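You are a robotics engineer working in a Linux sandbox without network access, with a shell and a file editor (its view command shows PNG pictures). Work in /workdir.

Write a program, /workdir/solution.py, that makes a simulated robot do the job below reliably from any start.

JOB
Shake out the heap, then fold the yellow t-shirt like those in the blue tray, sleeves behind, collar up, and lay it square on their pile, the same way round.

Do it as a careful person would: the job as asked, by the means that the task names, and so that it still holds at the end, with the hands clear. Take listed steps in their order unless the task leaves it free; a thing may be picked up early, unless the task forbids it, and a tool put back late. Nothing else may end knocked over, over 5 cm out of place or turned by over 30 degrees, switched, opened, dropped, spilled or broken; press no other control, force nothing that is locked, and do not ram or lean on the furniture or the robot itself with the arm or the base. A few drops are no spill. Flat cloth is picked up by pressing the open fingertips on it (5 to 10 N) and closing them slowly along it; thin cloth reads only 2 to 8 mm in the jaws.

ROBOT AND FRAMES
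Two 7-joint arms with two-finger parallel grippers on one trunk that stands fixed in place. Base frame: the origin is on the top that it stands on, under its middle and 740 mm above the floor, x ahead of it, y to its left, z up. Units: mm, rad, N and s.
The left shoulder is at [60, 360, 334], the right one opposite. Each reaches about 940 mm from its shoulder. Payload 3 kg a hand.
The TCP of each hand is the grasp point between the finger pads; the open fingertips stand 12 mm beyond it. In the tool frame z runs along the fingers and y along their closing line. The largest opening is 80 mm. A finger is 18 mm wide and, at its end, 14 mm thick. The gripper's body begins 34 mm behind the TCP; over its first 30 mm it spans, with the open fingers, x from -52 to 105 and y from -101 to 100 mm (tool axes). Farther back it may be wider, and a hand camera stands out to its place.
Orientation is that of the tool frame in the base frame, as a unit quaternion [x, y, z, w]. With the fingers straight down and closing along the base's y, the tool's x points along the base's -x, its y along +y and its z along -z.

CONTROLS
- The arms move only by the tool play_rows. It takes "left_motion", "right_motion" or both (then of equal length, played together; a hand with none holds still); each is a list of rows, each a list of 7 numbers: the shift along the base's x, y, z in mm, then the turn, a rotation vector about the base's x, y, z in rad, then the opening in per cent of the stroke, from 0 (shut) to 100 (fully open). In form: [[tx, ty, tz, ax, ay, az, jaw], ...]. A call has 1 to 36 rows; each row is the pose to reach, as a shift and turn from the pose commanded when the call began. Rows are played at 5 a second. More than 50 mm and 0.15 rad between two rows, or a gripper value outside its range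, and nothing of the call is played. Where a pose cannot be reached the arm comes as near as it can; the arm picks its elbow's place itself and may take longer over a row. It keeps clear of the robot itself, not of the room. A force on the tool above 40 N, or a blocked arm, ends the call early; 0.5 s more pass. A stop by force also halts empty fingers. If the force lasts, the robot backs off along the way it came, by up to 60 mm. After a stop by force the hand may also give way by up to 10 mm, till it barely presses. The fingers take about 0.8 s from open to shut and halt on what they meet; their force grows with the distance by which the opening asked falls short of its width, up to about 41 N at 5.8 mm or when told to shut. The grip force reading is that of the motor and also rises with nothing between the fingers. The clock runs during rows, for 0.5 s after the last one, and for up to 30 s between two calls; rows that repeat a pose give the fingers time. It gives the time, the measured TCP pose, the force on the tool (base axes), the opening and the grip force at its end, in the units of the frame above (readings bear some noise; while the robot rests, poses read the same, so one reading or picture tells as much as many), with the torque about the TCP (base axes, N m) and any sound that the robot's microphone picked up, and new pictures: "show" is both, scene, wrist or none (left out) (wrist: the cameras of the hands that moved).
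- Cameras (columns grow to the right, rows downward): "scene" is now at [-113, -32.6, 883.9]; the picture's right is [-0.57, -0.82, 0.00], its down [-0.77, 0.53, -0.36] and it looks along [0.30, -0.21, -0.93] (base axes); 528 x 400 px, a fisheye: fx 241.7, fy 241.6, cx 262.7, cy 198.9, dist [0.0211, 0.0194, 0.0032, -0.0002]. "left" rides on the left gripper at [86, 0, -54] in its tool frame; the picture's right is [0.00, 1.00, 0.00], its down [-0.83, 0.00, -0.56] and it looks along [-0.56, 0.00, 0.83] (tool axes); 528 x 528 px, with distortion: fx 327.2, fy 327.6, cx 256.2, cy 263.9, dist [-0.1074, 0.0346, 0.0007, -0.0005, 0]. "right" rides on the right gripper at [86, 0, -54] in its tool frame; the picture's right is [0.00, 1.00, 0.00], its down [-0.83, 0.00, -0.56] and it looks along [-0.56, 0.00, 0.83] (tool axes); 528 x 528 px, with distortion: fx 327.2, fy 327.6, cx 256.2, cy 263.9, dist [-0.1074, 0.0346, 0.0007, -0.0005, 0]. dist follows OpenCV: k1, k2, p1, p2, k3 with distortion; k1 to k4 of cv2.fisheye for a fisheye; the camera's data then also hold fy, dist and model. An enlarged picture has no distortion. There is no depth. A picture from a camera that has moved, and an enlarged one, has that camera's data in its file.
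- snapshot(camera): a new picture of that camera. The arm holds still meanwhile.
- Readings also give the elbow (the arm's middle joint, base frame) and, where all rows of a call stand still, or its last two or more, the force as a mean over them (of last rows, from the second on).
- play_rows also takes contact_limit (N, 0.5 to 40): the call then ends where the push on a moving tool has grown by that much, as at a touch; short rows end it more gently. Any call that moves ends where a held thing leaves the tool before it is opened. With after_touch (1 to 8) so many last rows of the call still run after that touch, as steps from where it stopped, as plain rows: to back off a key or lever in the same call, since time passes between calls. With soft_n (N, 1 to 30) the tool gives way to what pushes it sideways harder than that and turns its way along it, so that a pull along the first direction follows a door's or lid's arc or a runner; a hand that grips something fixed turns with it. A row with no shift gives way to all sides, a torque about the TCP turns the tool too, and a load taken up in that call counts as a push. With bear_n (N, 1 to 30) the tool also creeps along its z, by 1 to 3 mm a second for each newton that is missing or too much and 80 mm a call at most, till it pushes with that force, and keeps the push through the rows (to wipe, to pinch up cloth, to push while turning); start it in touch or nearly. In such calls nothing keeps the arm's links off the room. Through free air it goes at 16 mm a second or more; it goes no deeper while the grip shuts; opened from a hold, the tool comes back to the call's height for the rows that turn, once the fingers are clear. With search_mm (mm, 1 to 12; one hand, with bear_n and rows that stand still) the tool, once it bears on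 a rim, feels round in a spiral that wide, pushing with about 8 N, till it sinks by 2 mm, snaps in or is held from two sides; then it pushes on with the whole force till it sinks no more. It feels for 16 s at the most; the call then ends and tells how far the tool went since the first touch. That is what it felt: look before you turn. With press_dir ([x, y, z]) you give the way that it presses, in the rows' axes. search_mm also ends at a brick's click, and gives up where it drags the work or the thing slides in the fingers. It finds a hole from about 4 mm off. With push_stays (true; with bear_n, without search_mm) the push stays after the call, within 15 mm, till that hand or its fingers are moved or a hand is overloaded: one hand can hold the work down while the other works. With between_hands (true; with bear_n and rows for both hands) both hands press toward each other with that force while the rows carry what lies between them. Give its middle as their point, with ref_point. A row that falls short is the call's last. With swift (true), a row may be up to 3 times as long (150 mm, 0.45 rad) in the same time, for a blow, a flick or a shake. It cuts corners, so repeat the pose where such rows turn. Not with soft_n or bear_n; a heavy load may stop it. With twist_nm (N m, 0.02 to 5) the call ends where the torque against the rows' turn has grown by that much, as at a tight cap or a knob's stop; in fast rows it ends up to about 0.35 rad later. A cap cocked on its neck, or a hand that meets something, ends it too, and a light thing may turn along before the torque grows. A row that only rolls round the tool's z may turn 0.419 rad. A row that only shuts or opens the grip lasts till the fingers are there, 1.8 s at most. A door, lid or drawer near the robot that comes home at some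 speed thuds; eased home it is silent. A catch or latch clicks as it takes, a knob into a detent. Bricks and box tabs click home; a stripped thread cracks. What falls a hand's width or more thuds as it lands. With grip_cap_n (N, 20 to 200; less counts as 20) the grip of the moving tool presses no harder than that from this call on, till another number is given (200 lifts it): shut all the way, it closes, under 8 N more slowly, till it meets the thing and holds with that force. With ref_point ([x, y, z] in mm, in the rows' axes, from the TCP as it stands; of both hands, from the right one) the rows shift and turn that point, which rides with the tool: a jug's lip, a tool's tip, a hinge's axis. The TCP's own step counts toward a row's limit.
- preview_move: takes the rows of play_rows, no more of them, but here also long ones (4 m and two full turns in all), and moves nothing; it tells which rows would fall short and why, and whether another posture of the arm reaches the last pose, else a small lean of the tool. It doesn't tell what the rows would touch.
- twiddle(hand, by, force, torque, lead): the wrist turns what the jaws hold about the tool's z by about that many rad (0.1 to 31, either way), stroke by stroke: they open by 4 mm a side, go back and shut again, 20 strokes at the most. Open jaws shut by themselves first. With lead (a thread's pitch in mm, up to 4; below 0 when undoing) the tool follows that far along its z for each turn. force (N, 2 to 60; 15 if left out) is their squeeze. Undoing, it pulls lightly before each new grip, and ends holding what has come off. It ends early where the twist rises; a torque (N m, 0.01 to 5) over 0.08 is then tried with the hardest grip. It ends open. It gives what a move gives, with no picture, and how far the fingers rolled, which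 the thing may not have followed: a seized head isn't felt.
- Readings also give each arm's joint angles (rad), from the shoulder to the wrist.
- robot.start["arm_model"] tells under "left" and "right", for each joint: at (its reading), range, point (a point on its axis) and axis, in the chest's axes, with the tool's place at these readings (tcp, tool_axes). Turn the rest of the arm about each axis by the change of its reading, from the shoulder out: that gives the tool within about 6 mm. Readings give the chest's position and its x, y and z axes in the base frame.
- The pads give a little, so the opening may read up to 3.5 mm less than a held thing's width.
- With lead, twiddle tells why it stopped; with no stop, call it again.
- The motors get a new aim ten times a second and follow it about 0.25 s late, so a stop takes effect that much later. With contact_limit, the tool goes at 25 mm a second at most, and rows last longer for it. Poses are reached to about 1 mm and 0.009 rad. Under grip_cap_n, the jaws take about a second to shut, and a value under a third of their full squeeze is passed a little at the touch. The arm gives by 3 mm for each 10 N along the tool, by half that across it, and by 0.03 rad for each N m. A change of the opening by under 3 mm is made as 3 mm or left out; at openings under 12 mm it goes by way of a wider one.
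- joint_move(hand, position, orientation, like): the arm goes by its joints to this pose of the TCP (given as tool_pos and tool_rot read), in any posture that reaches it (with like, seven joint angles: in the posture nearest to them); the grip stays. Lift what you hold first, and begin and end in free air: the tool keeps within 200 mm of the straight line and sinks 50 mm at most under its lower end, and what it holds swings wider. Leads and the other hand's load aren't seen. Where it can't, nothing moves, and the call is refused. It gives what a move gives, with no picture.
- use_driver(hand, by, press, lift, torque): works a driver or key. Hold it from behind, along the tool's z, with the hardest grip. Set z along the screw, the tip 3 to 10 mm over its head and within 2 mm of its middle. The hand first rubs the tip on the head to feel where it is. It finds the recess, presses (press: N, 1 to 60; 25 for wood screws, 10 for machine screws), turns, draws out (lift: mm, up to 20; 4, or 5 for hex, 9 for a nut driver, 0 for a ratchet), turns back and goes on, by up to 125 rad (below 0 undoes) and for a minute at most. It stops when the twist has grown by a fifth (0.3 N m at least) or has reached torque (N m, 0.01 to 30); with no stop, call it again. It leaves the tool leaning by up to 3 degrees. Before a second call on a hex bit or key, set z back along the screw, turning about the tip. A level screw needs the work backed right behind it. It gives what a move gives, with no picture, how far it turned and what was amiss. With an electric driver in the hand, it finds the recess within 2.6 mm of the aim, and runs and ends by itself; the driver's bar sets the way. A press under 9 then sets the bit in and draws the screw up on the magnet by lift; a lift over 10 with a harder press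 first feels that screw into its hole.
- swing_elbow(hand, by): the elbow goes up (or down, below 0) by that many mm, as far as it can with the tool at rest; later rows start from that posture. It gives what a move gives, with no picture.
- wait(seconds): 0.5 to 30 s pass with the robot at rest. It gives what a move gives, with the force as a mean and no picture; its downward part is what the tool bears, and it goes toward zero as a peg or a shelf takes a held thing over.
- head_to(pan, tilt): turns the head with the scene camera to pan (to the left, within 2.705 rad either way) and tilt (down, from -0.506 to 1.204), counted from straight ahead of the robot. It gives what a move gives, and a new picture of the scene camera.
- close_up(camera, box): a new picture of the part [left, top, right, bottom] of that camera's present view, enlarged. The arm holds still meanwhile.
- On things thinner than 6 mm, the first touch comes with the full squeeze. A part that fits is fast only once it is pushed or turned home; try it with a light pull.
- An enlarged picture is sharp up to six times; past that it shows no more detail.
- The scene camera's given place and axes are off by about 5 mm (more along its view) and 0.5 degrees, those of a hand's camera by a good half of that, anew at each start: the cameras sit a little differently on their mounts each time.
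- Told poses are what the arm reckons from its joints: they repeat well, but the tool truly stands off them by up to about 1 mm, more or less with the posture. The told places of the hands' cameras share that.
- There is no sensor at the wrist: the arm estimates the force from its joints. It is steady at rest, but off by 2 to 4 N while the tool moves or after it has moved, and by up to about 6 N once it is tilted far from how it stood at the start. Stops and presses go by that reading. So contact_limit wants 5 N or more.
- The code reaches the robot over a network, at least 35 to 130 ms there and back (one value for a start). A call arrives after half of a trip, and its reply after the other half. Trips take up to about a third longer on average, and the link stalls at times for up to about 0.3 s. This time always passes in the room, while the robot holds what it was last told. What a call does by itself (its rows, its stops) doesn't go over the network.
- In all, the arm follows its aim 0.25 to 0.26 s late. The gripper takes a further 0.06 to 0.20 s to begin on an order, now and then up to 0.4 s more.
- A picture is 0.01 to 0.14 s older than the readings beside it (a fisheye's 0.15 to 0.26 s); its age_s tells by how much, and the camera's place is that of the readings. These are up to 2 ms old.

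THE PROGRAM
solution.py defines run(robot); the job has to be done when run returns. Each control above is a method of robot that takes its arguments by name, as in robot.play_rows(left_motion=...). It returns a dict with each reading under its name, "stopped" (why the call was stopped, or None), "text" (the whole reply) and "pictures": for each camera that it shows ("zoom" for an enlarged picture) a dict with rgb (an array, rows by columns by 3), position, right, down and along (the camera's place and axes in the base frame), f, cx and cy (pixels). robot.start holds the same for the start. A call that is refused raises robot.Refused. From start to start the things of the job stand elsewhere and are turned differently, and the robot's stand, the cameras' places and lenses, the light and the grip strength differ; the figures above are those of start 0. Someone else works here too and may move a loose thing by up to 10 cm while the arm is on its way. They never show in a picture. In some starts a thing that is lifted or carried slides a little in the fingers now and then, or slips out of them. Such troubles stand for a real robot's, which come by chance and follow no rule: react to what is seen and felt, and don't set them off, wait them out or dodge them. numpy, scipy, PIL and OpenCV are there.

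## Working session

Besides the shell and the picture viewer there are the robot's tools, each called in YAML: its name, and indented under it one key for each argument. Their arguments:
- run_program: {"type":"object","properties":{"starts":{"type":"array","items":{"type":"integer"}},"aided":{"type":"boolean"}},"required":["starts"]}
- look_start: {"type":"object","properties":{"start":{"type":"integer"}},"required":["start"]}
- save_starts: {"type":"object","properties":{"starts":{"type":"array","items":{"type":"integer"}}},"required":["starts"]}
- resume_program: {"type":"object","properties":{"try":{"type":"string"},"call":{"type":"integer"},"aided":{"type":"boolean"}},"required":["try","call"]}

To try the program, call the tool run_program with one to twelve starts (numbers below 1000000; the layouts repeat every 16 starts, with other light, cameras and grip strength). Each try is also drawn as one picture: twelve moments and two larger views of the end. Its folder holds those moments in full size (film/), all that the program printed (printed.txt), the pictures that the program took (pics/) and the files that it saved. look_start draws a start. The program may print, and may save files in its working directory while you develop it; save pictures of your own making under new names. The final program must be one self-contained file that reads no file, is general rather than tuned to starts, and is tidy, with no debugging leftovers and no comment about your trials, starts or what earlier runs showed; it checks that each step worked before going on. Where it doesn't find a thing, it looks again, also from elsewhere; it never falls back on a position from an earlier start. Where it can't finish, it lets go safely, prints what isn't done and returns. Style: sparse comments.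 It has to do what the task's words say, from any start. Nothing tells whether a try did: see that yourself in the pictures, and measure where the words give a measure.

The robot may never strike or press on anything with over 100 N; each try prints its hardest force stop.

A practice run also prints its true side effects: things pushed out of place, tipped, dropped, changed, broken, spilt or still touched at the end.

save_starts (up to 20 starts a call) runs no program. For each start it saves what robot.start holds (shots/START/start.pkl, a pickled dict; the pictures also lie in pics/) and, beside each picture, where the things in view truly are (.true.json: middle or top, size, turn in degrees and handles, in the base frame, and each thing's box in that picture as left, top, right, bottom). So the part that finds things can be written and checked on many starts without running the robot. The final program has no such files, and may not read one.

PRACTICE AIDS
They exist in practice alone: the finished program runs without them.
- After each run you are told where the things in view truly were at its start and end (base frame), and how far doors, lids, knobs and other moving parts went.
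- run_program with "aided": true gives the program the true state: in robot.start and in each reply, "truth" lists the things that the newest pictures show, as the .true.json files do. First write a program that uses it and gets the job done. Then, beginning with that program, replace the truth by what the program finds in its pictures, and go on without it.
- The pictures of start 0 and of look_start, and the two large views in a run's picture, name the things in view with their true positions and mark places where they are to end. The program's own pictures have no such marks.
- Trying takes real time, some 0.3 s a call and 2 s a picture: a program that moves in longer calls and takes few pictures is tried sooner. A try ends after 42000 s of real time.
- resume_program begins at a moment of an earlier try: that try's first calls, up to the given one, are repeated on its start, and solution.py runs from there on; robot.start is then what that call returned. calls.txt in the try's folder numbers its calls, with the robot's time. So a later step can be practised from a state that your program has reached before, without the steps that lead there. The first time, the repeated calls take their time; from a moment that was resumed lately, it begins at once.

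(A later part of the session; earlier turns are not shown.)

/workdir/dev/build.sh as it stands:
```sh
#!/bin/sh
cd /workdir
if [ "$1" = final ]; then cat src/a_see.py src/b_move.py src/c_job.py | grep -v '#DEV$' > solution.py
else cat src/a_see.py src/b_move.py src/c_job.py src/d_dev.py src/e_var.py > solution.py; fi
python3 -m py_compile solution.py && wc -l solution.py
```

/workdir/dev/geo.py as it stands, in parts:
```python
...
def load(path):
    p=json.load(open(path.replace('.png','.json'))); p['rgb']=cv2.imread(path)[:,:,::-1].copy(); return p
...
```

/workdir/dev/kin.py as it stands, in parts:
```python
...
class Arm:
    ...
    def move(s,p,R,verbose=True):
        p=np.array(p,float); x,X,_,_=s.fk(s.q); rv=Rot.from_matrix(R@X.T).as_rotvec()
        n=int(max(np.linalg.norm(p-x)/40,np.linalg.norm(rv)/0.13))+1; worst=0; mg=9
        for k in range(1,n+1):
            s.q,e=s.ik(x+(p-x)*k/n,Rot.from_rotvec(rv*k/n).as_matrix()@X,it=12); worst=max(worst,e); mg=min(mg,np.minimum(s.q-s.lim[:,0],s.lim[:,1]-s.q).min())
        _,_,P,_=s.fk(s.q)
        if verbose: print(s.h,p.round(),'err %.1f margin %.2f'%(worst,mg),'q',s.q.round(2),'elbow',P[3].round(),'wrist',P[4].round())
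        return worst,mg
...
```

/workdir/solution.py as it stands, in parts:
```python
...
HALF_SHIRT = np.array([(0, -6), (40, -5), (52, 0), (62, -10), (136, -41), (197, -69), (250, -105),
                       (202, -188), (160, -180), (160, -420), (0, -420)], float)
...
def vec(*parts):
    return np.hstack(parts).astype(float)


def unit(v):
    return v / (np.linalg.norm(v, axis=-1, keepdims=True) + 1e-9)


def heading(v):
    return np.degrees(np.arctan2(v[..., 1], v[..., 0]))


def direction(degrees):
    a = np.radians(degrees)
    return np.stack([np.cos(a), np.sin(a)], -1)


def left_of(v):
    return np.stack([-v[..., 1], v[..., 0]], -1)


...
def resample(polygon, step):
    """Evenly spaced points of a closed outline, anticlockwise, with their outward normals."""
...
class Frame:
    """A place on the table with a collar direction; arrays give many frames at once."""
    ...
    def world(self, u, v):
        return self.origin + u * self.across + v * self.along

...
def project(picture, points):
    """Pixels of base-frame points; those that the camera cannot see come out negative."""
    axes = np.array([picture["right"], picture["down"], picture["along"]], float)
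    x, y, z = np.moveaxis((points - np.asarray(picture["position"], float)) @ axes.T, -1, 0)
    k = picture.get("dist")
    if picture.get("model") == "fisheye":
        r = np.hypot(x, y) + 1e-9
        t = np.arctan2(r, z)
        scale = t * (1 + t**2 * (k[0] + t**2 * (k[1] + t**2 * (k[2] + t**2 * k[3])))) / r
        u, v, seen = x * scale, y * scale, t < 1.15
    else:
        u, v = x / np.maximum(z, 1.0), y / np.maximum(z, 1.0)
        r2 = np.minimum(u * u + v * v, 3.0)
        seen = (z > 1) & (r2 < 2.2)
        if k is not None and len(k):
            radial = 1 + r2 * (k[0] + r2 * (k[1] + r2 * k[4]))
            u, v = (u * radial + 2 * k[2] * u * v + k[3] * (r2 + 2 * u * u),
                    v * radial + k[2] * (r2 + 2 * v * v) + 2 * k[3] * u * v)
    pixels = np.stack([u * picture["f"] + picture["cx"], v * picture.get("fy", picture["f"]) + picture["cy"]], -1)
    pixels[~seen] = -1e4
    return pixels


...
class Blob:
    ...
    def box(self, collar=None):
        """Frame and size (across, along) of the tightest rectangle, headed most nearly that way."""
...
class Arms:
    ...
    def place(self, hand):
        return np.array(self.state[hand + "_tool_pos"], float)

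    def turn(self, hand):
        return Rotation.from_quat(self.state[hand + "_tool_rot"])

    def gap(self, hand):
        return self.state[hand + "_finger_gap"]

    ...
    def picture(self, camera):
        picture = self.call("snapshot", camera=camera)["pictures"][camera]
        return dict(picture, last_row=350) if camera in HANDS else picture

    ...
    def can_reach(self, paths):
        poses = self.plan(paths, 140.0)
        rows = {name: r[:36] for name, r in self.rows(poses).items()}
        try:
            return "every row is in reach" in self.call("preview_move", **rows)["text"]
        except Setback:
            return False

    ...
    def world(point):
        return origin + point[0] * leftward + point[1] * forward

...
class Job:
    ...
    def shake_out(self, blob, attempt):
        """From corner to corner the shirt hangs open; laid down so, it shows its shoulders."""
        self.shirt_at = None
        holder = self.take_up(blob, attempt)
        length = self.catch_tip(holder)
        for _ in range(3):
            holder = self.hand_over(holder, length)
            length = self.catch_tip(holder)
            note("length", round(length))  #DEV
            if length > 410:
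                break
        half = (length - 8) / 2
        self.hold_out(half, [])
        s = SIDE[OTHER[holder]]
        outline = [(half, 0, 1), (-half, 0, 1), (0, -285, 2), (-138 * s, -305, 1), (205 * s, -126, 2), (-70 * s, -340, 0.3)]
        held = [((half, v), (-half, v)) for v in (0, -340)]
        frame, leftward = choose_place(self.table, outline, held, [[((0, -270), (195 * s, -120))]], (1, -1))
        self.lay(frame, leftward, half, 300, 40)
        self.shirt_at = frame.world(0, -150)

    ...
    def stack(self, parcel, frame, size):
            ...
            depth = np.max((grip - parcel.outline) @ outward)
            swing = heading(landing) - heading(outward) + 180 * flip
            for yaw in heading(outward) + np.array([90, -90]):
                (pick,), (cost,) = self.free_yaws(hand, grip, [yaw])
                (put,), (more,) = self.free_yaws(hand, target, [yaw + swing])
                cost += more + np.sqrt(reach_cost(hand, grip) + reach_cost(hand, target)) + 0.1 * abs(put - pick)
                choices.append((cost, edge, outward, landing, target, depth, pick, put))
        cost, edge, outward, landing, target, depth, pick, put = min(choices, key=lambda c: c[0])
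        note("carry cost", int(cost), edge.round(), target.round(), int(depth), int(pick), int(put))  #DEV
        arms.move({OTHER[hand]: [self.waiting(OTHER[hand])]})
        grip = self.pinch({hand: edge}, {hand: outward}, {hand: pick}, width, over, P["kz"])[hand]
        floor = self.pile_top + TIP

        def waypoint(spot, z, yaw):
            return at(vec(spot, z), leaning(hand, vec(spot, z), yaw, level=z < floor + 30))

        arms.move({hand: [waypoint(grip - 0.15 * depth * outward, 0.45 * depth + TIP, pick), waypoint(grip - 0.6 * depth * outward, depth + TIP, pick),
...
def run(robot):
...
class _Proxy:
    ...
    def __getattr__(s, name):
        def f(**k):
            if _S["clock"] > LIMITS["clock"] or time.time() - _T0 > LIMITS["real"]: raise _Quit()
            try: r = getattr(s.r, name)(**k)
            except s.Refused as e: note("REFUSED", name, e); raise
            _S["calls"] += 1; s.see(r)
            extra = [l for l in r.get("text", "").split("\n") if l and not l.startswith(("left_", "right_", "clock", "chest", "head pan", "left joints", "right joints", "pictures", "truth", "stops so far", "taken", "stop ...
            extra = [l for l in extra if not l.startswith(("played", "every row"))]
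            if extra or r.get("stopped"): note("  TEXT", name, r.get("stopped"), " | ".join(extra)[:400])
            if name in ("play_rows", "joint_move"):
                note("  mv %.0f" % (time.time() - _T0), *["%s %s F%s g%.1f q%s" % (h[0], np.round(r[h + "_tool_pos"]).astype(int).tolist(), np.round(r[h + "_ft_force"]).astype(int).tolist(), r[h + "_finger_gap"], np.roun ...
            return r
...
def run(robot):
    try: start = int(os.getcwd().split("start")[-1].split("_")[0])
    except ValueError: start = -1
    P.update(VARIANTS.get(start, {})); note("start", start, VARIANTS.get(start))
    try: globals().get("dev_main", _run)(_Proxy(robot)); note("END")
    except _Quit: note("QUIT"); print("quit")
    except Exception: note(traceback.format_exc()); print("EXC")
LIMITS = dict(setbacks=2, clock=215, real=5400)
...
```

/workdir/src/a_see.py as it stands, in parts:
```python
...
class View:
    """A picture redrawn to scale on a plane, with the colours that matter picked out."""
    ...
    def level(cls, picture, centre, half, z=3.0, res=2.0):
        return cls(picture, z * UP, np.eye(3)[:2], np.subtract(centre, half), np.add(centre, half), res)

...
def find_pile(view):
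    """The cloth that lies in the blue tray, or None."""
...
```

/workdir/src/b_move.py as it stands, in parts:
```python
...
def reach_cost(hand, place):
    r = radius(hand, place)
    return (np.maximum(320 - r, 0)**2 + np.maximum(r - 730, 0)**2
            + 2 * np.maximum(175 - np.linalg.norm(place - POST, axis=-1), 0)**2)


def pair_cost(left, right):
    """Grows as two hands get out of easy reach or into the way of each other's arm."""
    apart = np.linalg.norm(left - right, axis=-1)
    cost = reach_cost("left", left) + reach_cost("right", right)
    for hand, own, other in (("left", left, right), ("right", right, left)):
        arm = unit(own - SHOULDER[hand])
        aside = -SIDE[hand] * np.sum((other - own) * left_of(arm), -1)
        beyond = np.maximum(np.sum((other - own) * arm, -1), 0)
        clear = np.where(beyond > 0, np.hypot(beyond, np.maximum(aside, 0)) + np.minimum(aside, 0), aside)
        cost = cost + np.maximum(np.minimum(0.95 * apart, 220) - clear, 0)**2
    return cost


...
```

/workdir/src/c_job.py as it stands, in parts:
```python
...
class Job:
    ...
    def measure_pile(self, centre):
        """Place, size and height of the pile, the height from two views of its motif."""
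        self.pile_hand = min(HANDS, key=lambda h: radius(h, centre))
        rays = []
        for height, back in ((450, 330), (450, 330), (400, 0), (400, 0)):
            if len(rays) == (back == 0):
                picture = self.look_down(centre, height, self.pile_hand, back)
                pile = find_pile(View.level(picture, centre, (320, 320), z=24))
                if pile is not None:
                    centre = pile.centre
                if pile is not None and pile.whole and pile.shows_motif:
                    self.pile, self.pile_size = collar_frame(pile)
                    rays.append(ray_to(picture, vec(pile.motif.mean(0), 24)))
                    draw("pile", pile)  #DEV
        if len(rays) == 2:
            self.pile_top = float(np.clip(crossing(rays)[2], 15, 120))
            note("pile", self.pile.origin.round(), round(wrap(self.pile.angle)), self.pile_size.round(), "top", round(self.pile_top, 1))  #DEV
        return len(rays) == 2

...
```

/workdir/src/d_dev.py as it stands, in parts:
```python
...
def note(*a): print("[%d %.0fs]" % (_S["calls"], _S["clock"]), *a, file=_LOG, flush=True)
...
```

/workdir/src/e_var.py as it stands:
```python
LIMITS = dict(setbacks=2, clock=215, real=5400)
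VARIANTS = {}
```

```bash
cd /workdir; cat > dev/mock.py <<'E'
import sys,os,pickle,json,glob,numpy as np,cv2,importlib.util,time
sys.path.insert(0,'/workdir/dev')
from kin import Arm
from scipy.spatial.transform import Rotation as Rot
st=int(sys.argv[1]); L=st%16; face=int(sys.argv[2]) if len(sys.argv)>2 else 1
d=f'/tmp/mock/m_start{st}'; os.system(f'rm -rf {d}'); os.makedirs(d); os.chdir(d)
sp=importlib.util.spec_from_file_location('S','/workdir/solution.py'); S=importlib.util.module_from_spec(sp); sp.loader.exec_module(S)
LAY={0:(550,160,47,271,30,500),1:(479,-511,-43,397,-196,550),2:(747,453,47,454,375,480),3:(410,-444,-44,345,-93,534),4:(406,-439,-46,334,-119,542),5:(815,385,47,490,325,490),6:(820,360,47,515,283,490),7:(489,753,91,322,470,710),8:(420,-425,-41,330,-91,534),9:(815,415,47,519,374,490),10:(509,543,93,364,270,710),11:(392,-452,-44,345,-105,534),12:(354,-483,-43,362,-110,534),13:(525,535,89,348,249,726),14:(421,648,93,377,376,720),15:(531,117,42,189,78,475)}[L]
F=S.Frame(LAY[:2],LAY[2]+90)
def rect(F,w,l,z): return np.array([S.vec(F.world(u*w/2,v*l/2),z) for u,v in((1,1),(1,-1),(-1,-1),(-1,1))])
TPL=np.vstack([S.HALF_SHIRT,S.HALF_SHIRT[-2:0:-1]*[-1,1]]); ROC=np.array([(0,-102),(15,-130),(30,-202),(-30,-202),(-15,-130)],float)
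Y,N=(200,160,50),(60,65,100)
def lift(P,z=3): return np.c_[P,np.full(len(P),z)]
def fold(polys,p,n):
    out=[]
    for P in polys:
        Q=S.resample(P,4)[0]; s=(Q-p)@n
        if (s<0).sum()>2: out.append(Q-np.maximum(s,0)[:,None]*n*1.0 if 0 else Q[s<=0])
        if (s>0).sum()>2: out.append((Q-2*s[:,None]*n)[s>0])
    return out
class R:
    class Refused(Exception): pass
    def __init__(s):
        s.s0=pickle.load(open(f'/workdir/shots/{L}/start.pkl','rb')); s.arm={h:Arm(h) for h in S.HANDS}
        s.p={h:np.array(s.s0[h+'_tool_pos']) for h in S.HANDS}; s.R={h:Rot.from_quat(s.s0[h+'_tool_rot']) for h in S.HANDS}; s.j=dict(left=100,right=100)
        for h in S.HANDS: s.arm[h].q=np.array(s.s0[h+'_joint angles'])
        s.t=0; s.pan=0; s.state='heap'; s.polys=[]; s.motif=None; s.held={}; s.L=385; s.start=s.read(); s.worst={}
    def read(s,**k):
        r=dict(stopped=None,text='',clock=s.t,pictures={},**k)
        for h in S.HANDS: r.update({h+'_tool_pos':s.p[h].tolist(),h+'_tool_rot':s.R[h].as_quat().tolist(),h+'_finger_gap':max(s.j[h]*.8,3.),h+'_ft_force':[0,0,0],h+'_joint angles':s.arm[h].q.tolist()})
        return r
    def preview_move(s,**k): r=s.read(); r['text']='every row is in reach'; return r
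    def play_rows(s,swift=False,**k):
        M={h:np.array(k[h+'_motion']) for h in S.HANDS if h+'_motion' in k}; n=len(next(iter(M.values()))); assert 1<=n<=36
        p0,R0=dict(s.p),dict(s.R); lim=3 if swift else 1; prev=dict(s.p)
        for i in range(n):
            for h,m in M.items():
                assert len(m)==n
                p=p0[h]+m[i,:3]; Rr=Rot.from_rotvec(m[i,3:6])*R0[h]
                assert np.linalg.norm(p-s.p[h])<=50*lim and (Rr*s.R[h].inv()).magnitude()<=.15*lim,(h,i,p-s.p[h],(Rr*s.R[h].inv()).magnitude())
                e,mg=s.arm[h].move(p,Rr.as_matrix(),False)
                if e>3 or mg<0.05: s.worst[(S._S['calls']+1,h)]=(p.round().tolist(),round(e),round(mg,2),s.arm[h].q.round(1).tolist())
                s.p[h],s.R[h]=p,Rr
            closed=[h for h,m in M.items() if m[i,6]==0 and s.j[h]>0]; opened=[h for h,m in M.items() if m[i,6]>0 and s.j[h]==0]
            for h,m in M.items(): s.j[h]=m[i,6]
            if closed: s.close(closed)
            if opened: s.open(opened)
            elif len(s.held)==2 and s.p['left'][2]>150: s.high=(s.p['left']+s.p['right'])[:2]/2
        s.t+=0.6+0.22*n; return s.read()
    def close(s,hs):
        for h in hs: s.held[h]=s.p[h].copy()
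        if s.state=='heap': s.state='hang'
        elif s.state=='hang': s.state='diag'; s.last=hs[0]
        elif s.state=='laid': s.state='shoulders'
    def open(s,hs):
        l,r=s.p['left'][:2],s.p['right'][:2]; mid=(l+r)/2
        if s.state=='diag' and len(hs)==1: s.state='hang'; s.L=475
        elif s.state in('diag','shoulders'):
            c=S.left_of(S.unit(l-r)); c=c*np.sign(c@(mid-s.high))
            if s.state=='diag':
                A,B=np.array([-150,-405.]),np.array([235,-115.]); e=S.unit(B-A); nrm=-S.left_of(e); w=S.unit(s.p[s.last][:2]-mid)
                T=lambda P:mid+((P-(A+B)/2)@e)[:,None]*w+((P-(A+B)/2)@nrm)[:,None]*c
                s.polys=[T(P) for P in fold([TPL],A+10*nrm,nrm)]; s.motif=T(ROC); s.state='laid'
            else:
                f=S.Frame(mid+62*c,S.heading(c)); s.polys=[f.world(TPL[:,:1],TPL[:,1:])]; s.motif=None; s.state='flat'
        elif s.state=='flat' and len(hs)==2:
            a,b=s.held['left'][:2],l; s.polys=fold(s.polys,(a+b)/2,S.unit(a-b))
        elif s.state=='flat': s.polys=[]
        for h in hs: s.held.pop(h,None)
    def render(s,c,shape):
        im=np.full((*shape,3),(120,110,110),np.uint8); far=S.direction(LAY[2]+90) if LAY[2]<0 else -S.direction(LAY[2]+90)
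        T=S.Frame(far*(LAY[5]-400),S.heading(far)); Pf=lambda P:F.world(P[:,:1],P[:,1:]+114)
        items=[(rect(T,2000,800,0),(200,160,120)),(rect(F,230,290,8),(90,165,195)),(rect(F,189,229,10),Y),(rect(F,189,229,46),Y),(lift(Pf(ROC),46),N)]
        if s.state=='heap': items.append((lift(np.array(LAY[3:5])+100*S.direction(np.arange(0,360,20.)),40),Y))
        elif s.state=='hang':
            p=s.p[next(iter(s.held))]; a=S.vec(S.left_of(S.unit(p[:2]-c['position'][:2])),0); items.append((np.array([p,p+50*a-(s.L-80)*S.UP,p-s.L*S.UP+[15,-12,0],p-50*a-(s.L-80)*S.UP]),Y))
        elif s.state in('shoulders','diag'):
            l,r=s.p['left'],s.p['right']; items.append((np.array([l,r,r-360*S.UP,l-360*S.UP]),Y))
            if face<0: items.append(((l+r)/2+np.c_[ROC[:,0]*0,ROC[:,0],ROC[:,1]+50],N))
        else:
            items+=[(lift(P),Y) for P in s.polys]
            if s.motif is not None: items.append((lift(s.motif),N))
        for P,col in items:
            Q=np.vstack([np.linspace(a,b,max(2,int(np.linalg.norm(a-b)/30))) for a,b in zip(P,np.roll(P,-1,0))]); U=S.project(c,Q); U=U[U[:,0]>-9e3]
            if len(U)>2: cv2.fillPoly(im,[np.round(U*8).astype(np.int32)],col,cv2.LINE_AA,3)
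        return dict(c,rgb=im)
    def scene(s):
        al=np.r_[S.direction(np.degrees(s.pan))*np.cos(.95),-np.sin(.95)]; r=np.r_[-S.left_of(S.direction(np.degrees(s.pan))),0]
        return dict(s.s0['pictures']['scene'],position=np.array([-100,0,890.]),along=al,right=r,down=np.cross(al,r))
    def head_to(s,pan,tilt): s.pan=pan; s.t+=1.4; r=s.read(); r['pictures']['scene']=s.render(s.scene(),(400,528)); return r
    def snapshot(s,camera):
        r=s.read(); s.t+=.1
        if camera=='scene': r['pictures']['scene']=s.render(s.scene(),(400,528)); return r
        Q=s.R[camera]; c=dict(s.s0['pictures'][camera],position=s.p[camera]+Q.apply([86,0,-54]),right=Q.apply([0,1,0]),down=Q.apply([-.829,0,-.559]),along=Q.apply([-.559,0,.829]))
        r['pictures'][camera]=s.render(c,(528,528)); return r
    def close_up(s,camera,box):
        c=s.scene(); m=np.array([box[0]+box[2],box[1]+box[3]])/2-[c['cx'],c['cy']]; t=np.linalg.norm(m)/c['f']; m=S.unit(m)
        al=np.cos(t)*c['along']+np.sin(t)*(m[0]*c['right']+m[1]*c['down']); rt=S.unit(np.cross(c['down'],al))
        z=dict(position=c['position'],along=al,right=rt,down=np.cross(al,rt),f=264/np.tan((box[2]-box[0])/2/c['f']),cx=264,cy=264)
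        r=s.read(); r['pictures']['zoom']=s.render(z,(528,528)); return r
r=R(); S.LIMITS['real']=1e9; S.run(r)
log=open('log.txt').read()
print('==',st,face,'t=%.0f'%r.t,[l.split('] ')[1] for l in log.split('\n') if any(k in l for k in(' place ','SETBACK','carry cost','END','QUIT'))])
if 'Traceback' in log: print(log[log.index('Traceback'):][-900:])
for k,v in r.worst.items(): print('   IK',k,v)
E
time python3 dev/mock.py 10; grep -v ' mv ' /tmp/mock/m_start10/log.txt | grep -v 'peek\|draw' | cut -c1-200
```

```text
EXC
[0 0s] start 10 None
[6 6s] pile [510. 545.] -177 [201. 244.] top 46.3
[6 6s] edges [(92, 412), (1, 718)]
[8 8s] shirt area 35968 False None
[8 8s] Traceback (most recent call last):
  File "/workdir/solution.py", line 1089, in run
    try: globals().get("dev_main", _run)(_Proxy(robot)); note("END")
         ~~~~~~~~~~~~~~~~~~~~~~~~~~~~~~~^^^^^^^^^^^^^^^
  File "/workdir/solution.py", line 1019, in run
    if job.advance(misses):
       ~~~~~~~~~~~^^^^^^^^
  File "/workdir/solution.py", line 1005, in advance
    self.shake_out(blob, misses)
    ~~~~~~~~~~~~~~^^^^^^^^^^^^^^
  File "/workdir/solution.py", line 793, in shake_out
    holder = self.take_up(blob, attempt)
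  File "/workdir/solution.py", line 717, in take_up
    paths = [[at(place + 90 * UP, leaning(hand, place, yaw), 48), at(place)] for yaw in yaws[:4]]
                                  ~~~~~~~^^^^^^^^^^^^^^^^^^
  File "/workdir/solution.py", line 369, in leaning
    lean = np.radians(leans[np.argmin(wrist_strain(hand, place, leans) + 0.05 * np.abs(leans))])
                                      ~~~~~~~~~~~~^^^^^^^^^^^^^^^^^^^^
  File "/workdir/solution.py", line 363, in wrist_strain
    return np.maximum(np.hypot(out, up) - 680, 0) + np.maximum(240 - np.hypot(out, max(up, 0)), 0)
                                                                                   ~~~^^^^^^^
ValueError: The truth value of an array with more than one element is ambiguous. Use a.any() or a.all()
Traceback (most recent call last):
  File "/workdir/dev/mock.py", line 103, in <module>
    print('==',st,face,'t=%.0f'%r.t,[l.split('] ')[1] for l in log.split('\n') if any(k in l for k in(' place ','SETBACK','carry cost','END','QUIT'))])
                                     ~~~~~~~~~~~~~^^^
IndexError: list index out of range

real	0m0.820s
user	0m0.794s
sys	0m0.155s
```

```bash
cd /workdir; python3 - <<'E'
s=open('src/b_move.py').read()
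s=s.replace("np.hypot(out, max(up, 0))","np.hypot(out, np.maximum(up, 0))")
open('src/b_move.py','w').write(s)
s=open('src/c_job.py').read()
s=s.replace("""120))
            note("pile",""","""120))
            pile = find_pile(View.level(picture, centre, (320, 320), z=self.pile_top - 10))
            self.pile, self.pile_size = pile.box(self.pile.angle)
            note("pile",""")
open('src/c_job.py','w').write(s)
s=open('dev/mock.py').read()
s=s.replace("[l.split('] ')[1] for l in log.split('\\n') if any(","[l.split('] ',1)[-1] for l in log.split('\\n') if any(")
open('dev/mock.py','w').write(s)
E
dev/build.sh; time python3 dev/mock.py 10; grep -v ' mv ' /tmp/mock/m_start10/log.txt | grep -v 'peek\|draw' | cut -c1-200
```

```text
1095 solution.py
== 10 1 t=108 ['place [620.   0.] 20 cost 48', 'place [600. 100.] 40 cost 14994', 'carry cost 50 [ 447. -153.] [513. 496.] 145 39 2', 'END']
[0 0s] start 10 None
[6 6s] pile [511. 545.] -177 [194. 236.] top 46.3
[6 6s] edges [(92, 412), (1, 718)]
[8 8s] shirt area 35968 False None
[15 15s] tip [458.  -9. 384.]
[24 23s] tip [462.  -8. 294.]
[27 25s] length 446
[30 30s] place [620.   0.] 20 cost 48
[35 38s] shirt area 107608 True fit 0.99 yoke 0.99 body 0.32
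[42 47s] place [600. 100.] 40 cost 14994
[47 56s] shirt area 146532 False fit 0.99 yoke 0.99 body 0.98
[55 67s] fit 0.96 yoke 0.78 body 0.63 [-1.  1.] 0
[63 78s] strip [196. 420.]
[71 89s] parcel [192. 225.]
[72 89s] carry cost 50 [ 447. -153.] [513. 496.] 145 39 2
[86 108s] END
real	0m4.076s
user	0m4.157s
sys	0m0.149s
```

```bash
cd /workdir; for s in 0 1 2 3 5 7 8 9 12 13 14 15; do python3 dev/mock.py $s 1 & python3 dev/mock.py $((s+16)) -1; wait; done 2>&1 | cut -c1-230
```

```text
== 16 -1 t=107 ['place [ 240. -140.] -160 cost 8927', 'place [ 300. -220.] -130 cost 96123', 'carry cost 21 [558. -66.] [586. 199.] 148 -129 -43', 'END']
   IK (33, 'right') ([315.0, -346.0, 104.0], 45, np.float64(0.0), [0.2, -0.3, -0.2, 3.0, 0.1, 0.4, -2.0])
   IK (34, 'right') ([329.0, -294.0, 192.0], 8, np.float64(0.0), [0.2, -0.6, 0.0, 3.0, 0.1, 0.8, -1.5])
== 0 1 t=107 ['place [ 240. -140.] -160 cost 8927', 'place [ 300. -220.] -130 cost 96123', 'carry cost 21 [558. -66.] [586. 199.] 148 -129 -43', 'END']
   IK (33, 'right') ([315.0, -346.0, 104.0], 45, np.float64(0.0), [0.2, -0.3, -0.2, 3.0, 0.1, 0.4, -2.0])
   IK (34, 'right') ([329.0, -294.0, 192.0], 8, np.float64(0.0), [0.2, -0.6, 0.0, 3.0, 0.1, 0.8, -1.5])
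== 17 -1 t=108 ['place [ 340. -100.] -160 cost 57', 'place [ 400. -160.] -130 cost 29963', 'carry cost 10 [664.   2.] [ 518. -544.] 148 50 47', 'END']
== 1 1 t=113 ['place [ 340. -100.] -160 cost 57', 'place [600. 100.] 40 cost 16586', 'carry cost 47 [324.  -4.] [ 517. -543.] 146 220 47', 'END']
== 2 1 t=108 ['place [320. 160.] 160 cost 68', 'place [580. -20.] -40 cost 23368', 'carry cost 9 [302.  94.] [718. 419.] 147 -39 -42', 'END']
   IK (56, 'right') ([696.0, 188.0, 45.0], 17, np.float64(0.31), [0.8, 1.4, -0.1, 0.5, -0.0, 1.1, -1.7])
   IK (57, 'right') ([687.0, 176.0, 12.0], 8, np.float64(0.27), [0.8, 1.5, -0.1, 0.5, -0.0, 1.1, -1.7])
== 18 -1 t=113 ['place [320. 160.] 160 cost 68', 'place [380. 240.] 130 cost 28377', 'carry cost 105 [493. -39.] [786. 492.] 148 -230 -42', 'END']
== 19 -1 t=108 ['place [300. 100.] 150 cost 613', 'place [360. 180.] 130 cost 48013', 'carry cost 38 [622.  28.] [ 376. -407.] 147 -49 46', 'END']
   IK (83, 'right') ([358.0, -390.0, 140.0], 0, np.float64(0.04), [0.2, -0.3, -0.3, 3.0, -0.2, 0.5, -0.8])
== 3 1 t=109 ['place [300. 100.] 150 cost 613', 'place [560. -60.] -40 cost 32448', 'carry cost 19 [282.  53.] [ 375. -406.] 148 140 46', 'END']
   IK (83, 'right') ([357.0, -389.0, 140.0], 0, np.float64(0.04), [0.1, -0.3, -0.2, 3.0, -0.1, 0.5, -0.8])
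== 5 1 t=107 ['place [320. 160.] 160 cost 68', 'place [580. -20.] -40 cost 23035', 'carry cost 9 [301.  93.] [786. 350.] 149 -40 -43', 'END']
   IK (56, 'right') ([696.0, 190.0, 45.0], 19, np.float64(0.31), [0.8, 1.4, -0.1, 0.5, -0.0, 1.1, -1.7])
   IK (57, 'right') ([687.0, 178.0, 12.0], 9, np.float64(0.26), [0.8, 1.5, -0.1, 0.5, -0.0, 1.1, -1.7])
== 21 -1 t=114 ['place [320. 160.] 160 cost 68', 'place [380. 240.] 130 cost 28328', 'carry cost 134 [642.  88.] [786. 351.] 148 -229 -43', 'END']
== 23 -1 t=110 ['place [320. 120.] 160 cost 51', 'place [ 380. -200.] -130 cost 31495', 'carry cost 23 [643. -40.] [491. 805.] 146 -129 0', 'END']
== 7 1 t=110 ['place [320. 120.] 160 cost 51', 'place [600. 100.] 40 cost 16101', 'carry cost 44 [ 448. -152.] [492. 706.] 145 39 0', 'END']
== 24 -1 t=109 ['place [300. 120.] 150 cost 354', 'place [360. 220.] 130 cost 51008', 'carry cost 38 [620.  70.] [ 384. -390.] 147 -50 48', 'END']
   IK (83, 'right') ([365.0, -374.0, 141.0], 0, np.float64(0.04), [0.1, -0.3, -0.2, 3.0, -0.2, 0.5, -0.8])
== 8 1 t=109 ['place [300. 120.] 150 cost 354', 'place [560. -40.] -40 cost 32865', 'carry cost 17 [284.  72.] [ 384. -389.] 148 139 48', 'END']
   IK (83, 'right') ([365.0, -373.0, 141.0], 0, np.float64(0.04), [0.1, -0.3, -0.2, 3.0, -0.1, 0.5, -0.8])
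== 9 1 t=108 ['place [300. 120.] 160 cost 53', 'place [580. -40.] -40 cost 21851', 'carry cost 9 [304.  73.] [787. 382.] 146 -39 -42', 'END']
   IK (56, 'right') ([696.0, 170.0, 45.0], 9, np.float64(0.38), [0.7, 1.3, -0.1, 0.6, -0.0, 1.0, -1.7])
   IK (57, 'right') ([691.0, 163.0, 12.0], 5, np.float64(0.33), [0.7, 1.4, -0.1, 0.6, -0.0, 1.0, -1.7])
== 25 -1 t=114 ['place [300. 120.] 160 cost 53', 'place [400. 240.] 130 cost 27003', 'carry cost 138 [661.  90.] [786. 380.] 149 -229 -42', 'END']
Trying again: the hands would meet
EXC
== 12 1 t=16 ['SETBACK the hands would meet', '    try: globals().get("dev_main", _run)(_Proxy(robot)); note("END")']
ad_to", pan=pan, tilt=0.95)["pictures"]["scene"]
                 ~~~~~~~~~~~~~~^^^^^^^^^^^^^^^^^^^^^^^^^^^^^^^
  File "/workdir/solution.py", line 425, in call
    reply = getattr(self.robot, name)(**arguments)
  File "/workdir/solution.py", line 1076, in f
    try: r = getattr(s.r, name)(**k)
             ~~~~~~~~~~~~~~~~~~^^^^^
  File "/workdir/dev/mock.py", line 90, in head_to
    def head_to(s,pan,tilt): s.pan=pan; s.t+=1.4; r=s.read(); r['pictures']['scene']=s.render(s.scene(),(400,528)); return r
                                                                                     ~~~~~~~~^^^^^^^^^^^^^^^^^^^^^
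  File "/workdir/dev/mock.py", line 76, in render
    p=s.p[next(iter(s.held))]; a=S.vec(S.left_of(S.unit(p[:2]-c['position'][:2])),0); items.append((np.array([p,p+50*a-(s.L-80)*S.UP,p-s.L*S.UP+[15,-12,0],p-50*a-(s.L-80)*S.UP]),Y))
          ~~~~^^^^^^^^^^^^^^
StopIteration


Trying again: the hands would meet
EXC
== 28 -1 t=16 ['SETBACK the hands would meet', '    try: globals().get("dev_main", _run)(_Proxy(robot)); note("END")']
ad_to", pan=pan, tilt=0.95)["pictures"]["scene"]
                 ~~~~~~~~~~~~~~^^^^^^^^^^^^^^^^^^^^^^^^^^^^^^^
  File "/workdir/solution.py", line 425, in call
    reply = getattr(self.robot, name)(**arguments)
  File "/workdir/solution.py", line 1076, in f
    try: r = getattr(s.r, name)(**k)
             ~~~~~~~~~~~~~~~~~~^^^^^
  File "/workdir/dev/mock.py", line 90, in head_to
    def head_to(s,pan,tilt): s.pan=pan; s.t+=1.4; r=s.read(); r['pictures']['scene']=s.render(s.scene(),(400,528)); return r
                                                                                     ~~~~~~~~^^^^^^^^^^^^^^^^^^^^^
  File "/workdir/dev/mock.py", line 76, in render
    p=s.p[next(iter(s.held))]; a=S.vec(S.left_of(S.unit(p[:2]-c['position'][:2])),0); items.append((np.array([p,p+50*a-(s.L-80)*S.UP,p-s.L*S.UP+[15,-12,0],p-50*a-(s.L-80)*S.UP]),Y))
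          ~~~~^^^^^^^^^^^^^^
StopIteration


== 13 1 t=106 ['place [700.  20.] 0 cost 21', 'place [ 620. -100.] -40 cost 13871', 'carry cost 14 [467. 162.] [528. 586.] 145 -39 0', 'END']
== 29 -1 t=115 ['place [700.  20.] 0 cost 21', 'place [380. 200.] 130 cost 27199', 'carry cost 91 [493. -77.] [528. 587.] 147 -230 0', 'END']
== 14 1 t=108 ['place [620.   0.] 20 cost 48', 'place [620. 100.] 40 cost 14750', 'carry cost 39 [343.  -5.] [420. 699.] 146 39 2', 'END']
   IK (49, 'left') ([737.0, -105.0, 12.0], 5, np.float64(0.33), [0.6, 1.4, -0.0, 0.6, -0.1, 1.0, -1.8])
== 30 -1 t=109 ['place [620.   0.] 20 cost 48', 'place [ 380. -200.] -130 cost 28314', 'carry cost 24 [644. -39.] [420. 700.] 147 -129 2', 'END']
== 31 -1 t=113 ['place [ 220. -140.] -160 cost 18999', 'place [280.  60.] 130 cost 124525', 'carry cost 47 [ 392. -218.] [570. 152.] 145 -229 -48', 'END']
   IK (32, 'right') ([295.0, -346.0, 24.0], 0, np.float64(0.03), [0.3, 0.2, 0.0, 3.0, 1.1, 0.1, -2.7])
   IK (33, 'right') ([295.0, -346.0, 104.0], 86, np.float64(0.0), [0.1, -0.4, -0.1, 3.0, 0.1, 0.5, -2.0])
   IK (34, 'right') ([358.0, -360.0, 216.0], 0, np.float64(0.03), [-0.1, -0.6, 0.1, 3.0, 0.2, 0.8, -1.4])
Trying again: the hanging shirt was not seen
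Trying again: the shirt was not found
Trying again: the shirt was not found
quit
== 15 1 t=133 ['place [ 220. -140.] -160 cost 18999', 'place [ 500. -220.] -50 cost 115214', 'place [280.  60.] 130 cost 124526', 'place [280.  60.] 130 cost 124525', 'SETBACK the hanging shirt was not seen', 'SETBACK the shirt wa
   IK (32, 'right') ([295.0, -346.0, 24.0], 0, np.float64(0.03), [0.3, 0.2, 0.0, 3.0, 1.1, 0.1, -2.7])
   IK (33, 'right') ([295.0, -346.0, 104.0], 86, np.float64(0.0), [0.1, -0.4, -0.1, 3.0, 0.1, 0.5, -2.0])
   IK (34, 'right') ([358.0, -360.0, 216.0], 0, np.float64(0.03), [-0.1, -0.6, 0.1, 3.0, 0.2, 0.8, -1.4])
```

```bash
cd /workdir; python3 - <<'E'
s=open('src/b_move.py').read()
s=s.replace("np.maximum(240 - np.hypot(out, np.maximum(up, 0)), 0)","np.maximum(250 - np.hypot(out, np.maximum(up - 100, 0)), 0)")
s=s.replace("""        beyond = np.maximum(np.sum((other - own) * arm, -1), 0)
        clear = np.where(beyond > 0, np.hypot(beyond, np.maximum(aside, 0)) + np.minimum(aside, 0), aside)
""","""        clear = np.where(np.sum((other - own) * arm, -1) > 0, apart, aside)
""")
s=s.replace("np.maximum(r - 730, 0)**2","3 * np.maximum(r - 745, 0)**2")
open('src/b_move.py','w').write(s)
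E
dev/build.sh; python3 dev/mock.py 12 >/dev/null; cut -c1-200 /tmp/mock/m_start12/log.txt | sed -n 8,22p;  for s in 0 1 2 3 5 10 15; do python3 dev/mock.py $s 1 & python3 dev/mock.py $((s+16)) -1; wait; done 2>&1 | cut -c1-230
```

```text
1094 solution.py
[6 6s] edges [(-43, 483), (45, 538)]
[7 7s]   mv 0 l [400, 370, 290] F[0, 0, 0] g80.0 q[0.3, -0.6, -0.4, 2.8, -0.3, 1.0, -0.6] r [377, -103, 544] F[0, 0, 0] g80.0 q[0.0, -0.3, 0.5, 1.7, 0.1, 1.9, -0.1]
[8 7s] shirt area 35960 False None
[8 7s] draw 3 state None None None None
[10 9s]   mv 0 l [364, -108, 152] F[0, 0, 0] g48.0 q[0.9, 0.3, 0.1, 2.2, -0.0, 0.7, -0.8]
[11 11s]   mv 1 l [364, -108, 62] F[0, 0, 0] g3.0 q[0.9, 0.5, 0.0, 2.2, -0.0, 0.5, -0.8]
[11 11s] SETBACK the hands would meet
[12 11s] peek 4 setback None None None
[13 11s]   mv 1 l [364, -108, 62] F[0, 0, 0] g60.0 q[0.9, 0.5, 0.0, 2.2, -0.0, 0.5, -0.8] r [377, -103, 544] F[0, 0, 0] g60.0 q[0.0, -0.3, 0.5, 1.7, 0.1, 1.9, -0.1]
[14 12s]   mv 1 l [364, -108, 200] F[0, 0, 0] g60.0 q[0.9, 0.2, 0.1, 2.2, -0.0, 0.8, -0.8] r [377, -103, 544] F[0, 0, 0] g60.0 q[0.1, -0.3, 0.5, 1.7, 0.1, 1.9, -0.1]
[15 15s]   mv 1 l [345, 590, 420] F[0, 0, 0] g60.0 q[-0.1, -0.7, -0.5, 2.4, -0.3, 1.4, -0.4] r [345, -590, 420] F[0, 0, 0] g60.0 q[-0.3, -0.6, -0.3, 2.4, -0.2, 1.3, -0.5]
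[15 15s] Traceback (most recent call last):
  File "/workdir/solution.py", line 1090, in run
    try: globals().get("dev_main", _run)(_Proxy(robot)); note("END")
         ~~~~~~~~~~~~~~~~~~~~~~~~~~~~~~~^^^^^^^^^^^^^^^
== 16 -1 t=115 ['place [400.  60.] 70 cost 8059', 'place [220.  40.] 140 cost 24603', 'carry cost 45 [ 379. -218.] [588. 201.] 150 -220 -43', 'END']
== 0 1 t=115 ['place [400.  60.] 70 cost 8059', 'place [220.  40.] 140 cost 24603', 'carry cost 45 [ 379. -218.] [588. 201.] 150 -220 -43', 'END']
== 1 1 t=109 ['place [ 340. -100.] -160 cost 57', 'place [ 560. -140.] -50 cost 173', 'carry cost 17 [306.  20.] [ 443. -474.] 147 130 47', 'END']
== 17 -1 t=108 ['place [ 340. -100.] -160 cost 57', 'place [ 300. -120.] -140 cost 318', 'carry cost 14 [587.  -7.] [ 518. -544.] 148 39 47', 'END']
== 2 1 t=110 ['place [320. 160.] 160 cost 68', 'place [560. 200.] 40 cost 3871', 'carry cost 35 [409. -54.] [717. 418.] 147 39 -42', 'END']
== 18 -1 t=113 ['place [320. 160.] 160 cost 68', 'place [320. 200.] 140 cost 674', 'carry cost 46 [480. -56.] [787. 493.] 149 -220 -42', 'END']
== 19 -1 t=107 ['place [300. 100.] 150 cost 613', 'place [280. 120.] 140 cost 2131', 'carry cost 35 [565.  15.] [ 376. -407.] 147 -39 46', 'END']
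== 3 1 t=108 ['place [300. 100.] 150 cost 613', 'place [ 500. -100.] -50 cost 4117', 'carry cost 15 [246.  59.] [ 375. -407.] 147 130 46', 'END']
   IK (48, 'right') ([295.0, -213.0, 45.0], 0, np.float64(0.04), [0.8, 0.1, -0.2, 3.0, 0.4, 0.1, -2.0])
== 21 -1 t=113 ['place [320. 160.] 160 cost 68', 'place [320. 200.] 140 cost 615', 'carry cost 86 [605.  96.] [785. 350.] 149 -219 -43', 'END']
== 5 1 t=110 ['place [320. 160.] 160 cost 68', 'place [560. 200.] 40 cost 3746', 'carry cost 35 [408. -53.] [787. 352.] 146 40 -43', 'END']
== 26 -1 t=109 ['place [620.   0.] 20 cost 48', 'place [ 300. -140.] -140 cost 153', 'carry cost 30 [584. -26.] [508. 593.] 144 -140 2', 'END']
== 10 1 t=107 ['place [620.   0.] 20 cost 48', 'place [580. 140.] 40 cost 231', 'carry cost 45 [304.  36.] [508. 594.] 146 39 2', 'END']
Trying again: the hands would meet
Trying again: the shirt was not found
Trying again: the shirt was not found
quit
== 15 1 t=114 ['place [420.  20.] 59 cost 10360', 'place [ 480. -200.] -29 cost 52025', 'SETBACK the hands would meet', 'SETBACK the shirt was not found', 'SETBACK the shirt was not found', 'QUIT']
   IK (44, 'right') ([334.0, -262.0, 114.0], 0, np.float64(0.01), [0.3, -0.2, 0.0, 3.0, -0.2, 0.4, -0.5])
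== 31 -1 t=115 ['place [420.  20.] 59 cost 10360', 'place [240.  40.] 130 cost 33303', 'carry cost 46 [ 351. -238.] [570. 153.] 147 -230 -48', 'END']
   IK (44, 'right') ([184.0, -90.0, 84.0], 0, np.float64(0.04), [0.7, -0.1, 0.5, 3.0, 0.2, 0.3, 0.3])
```

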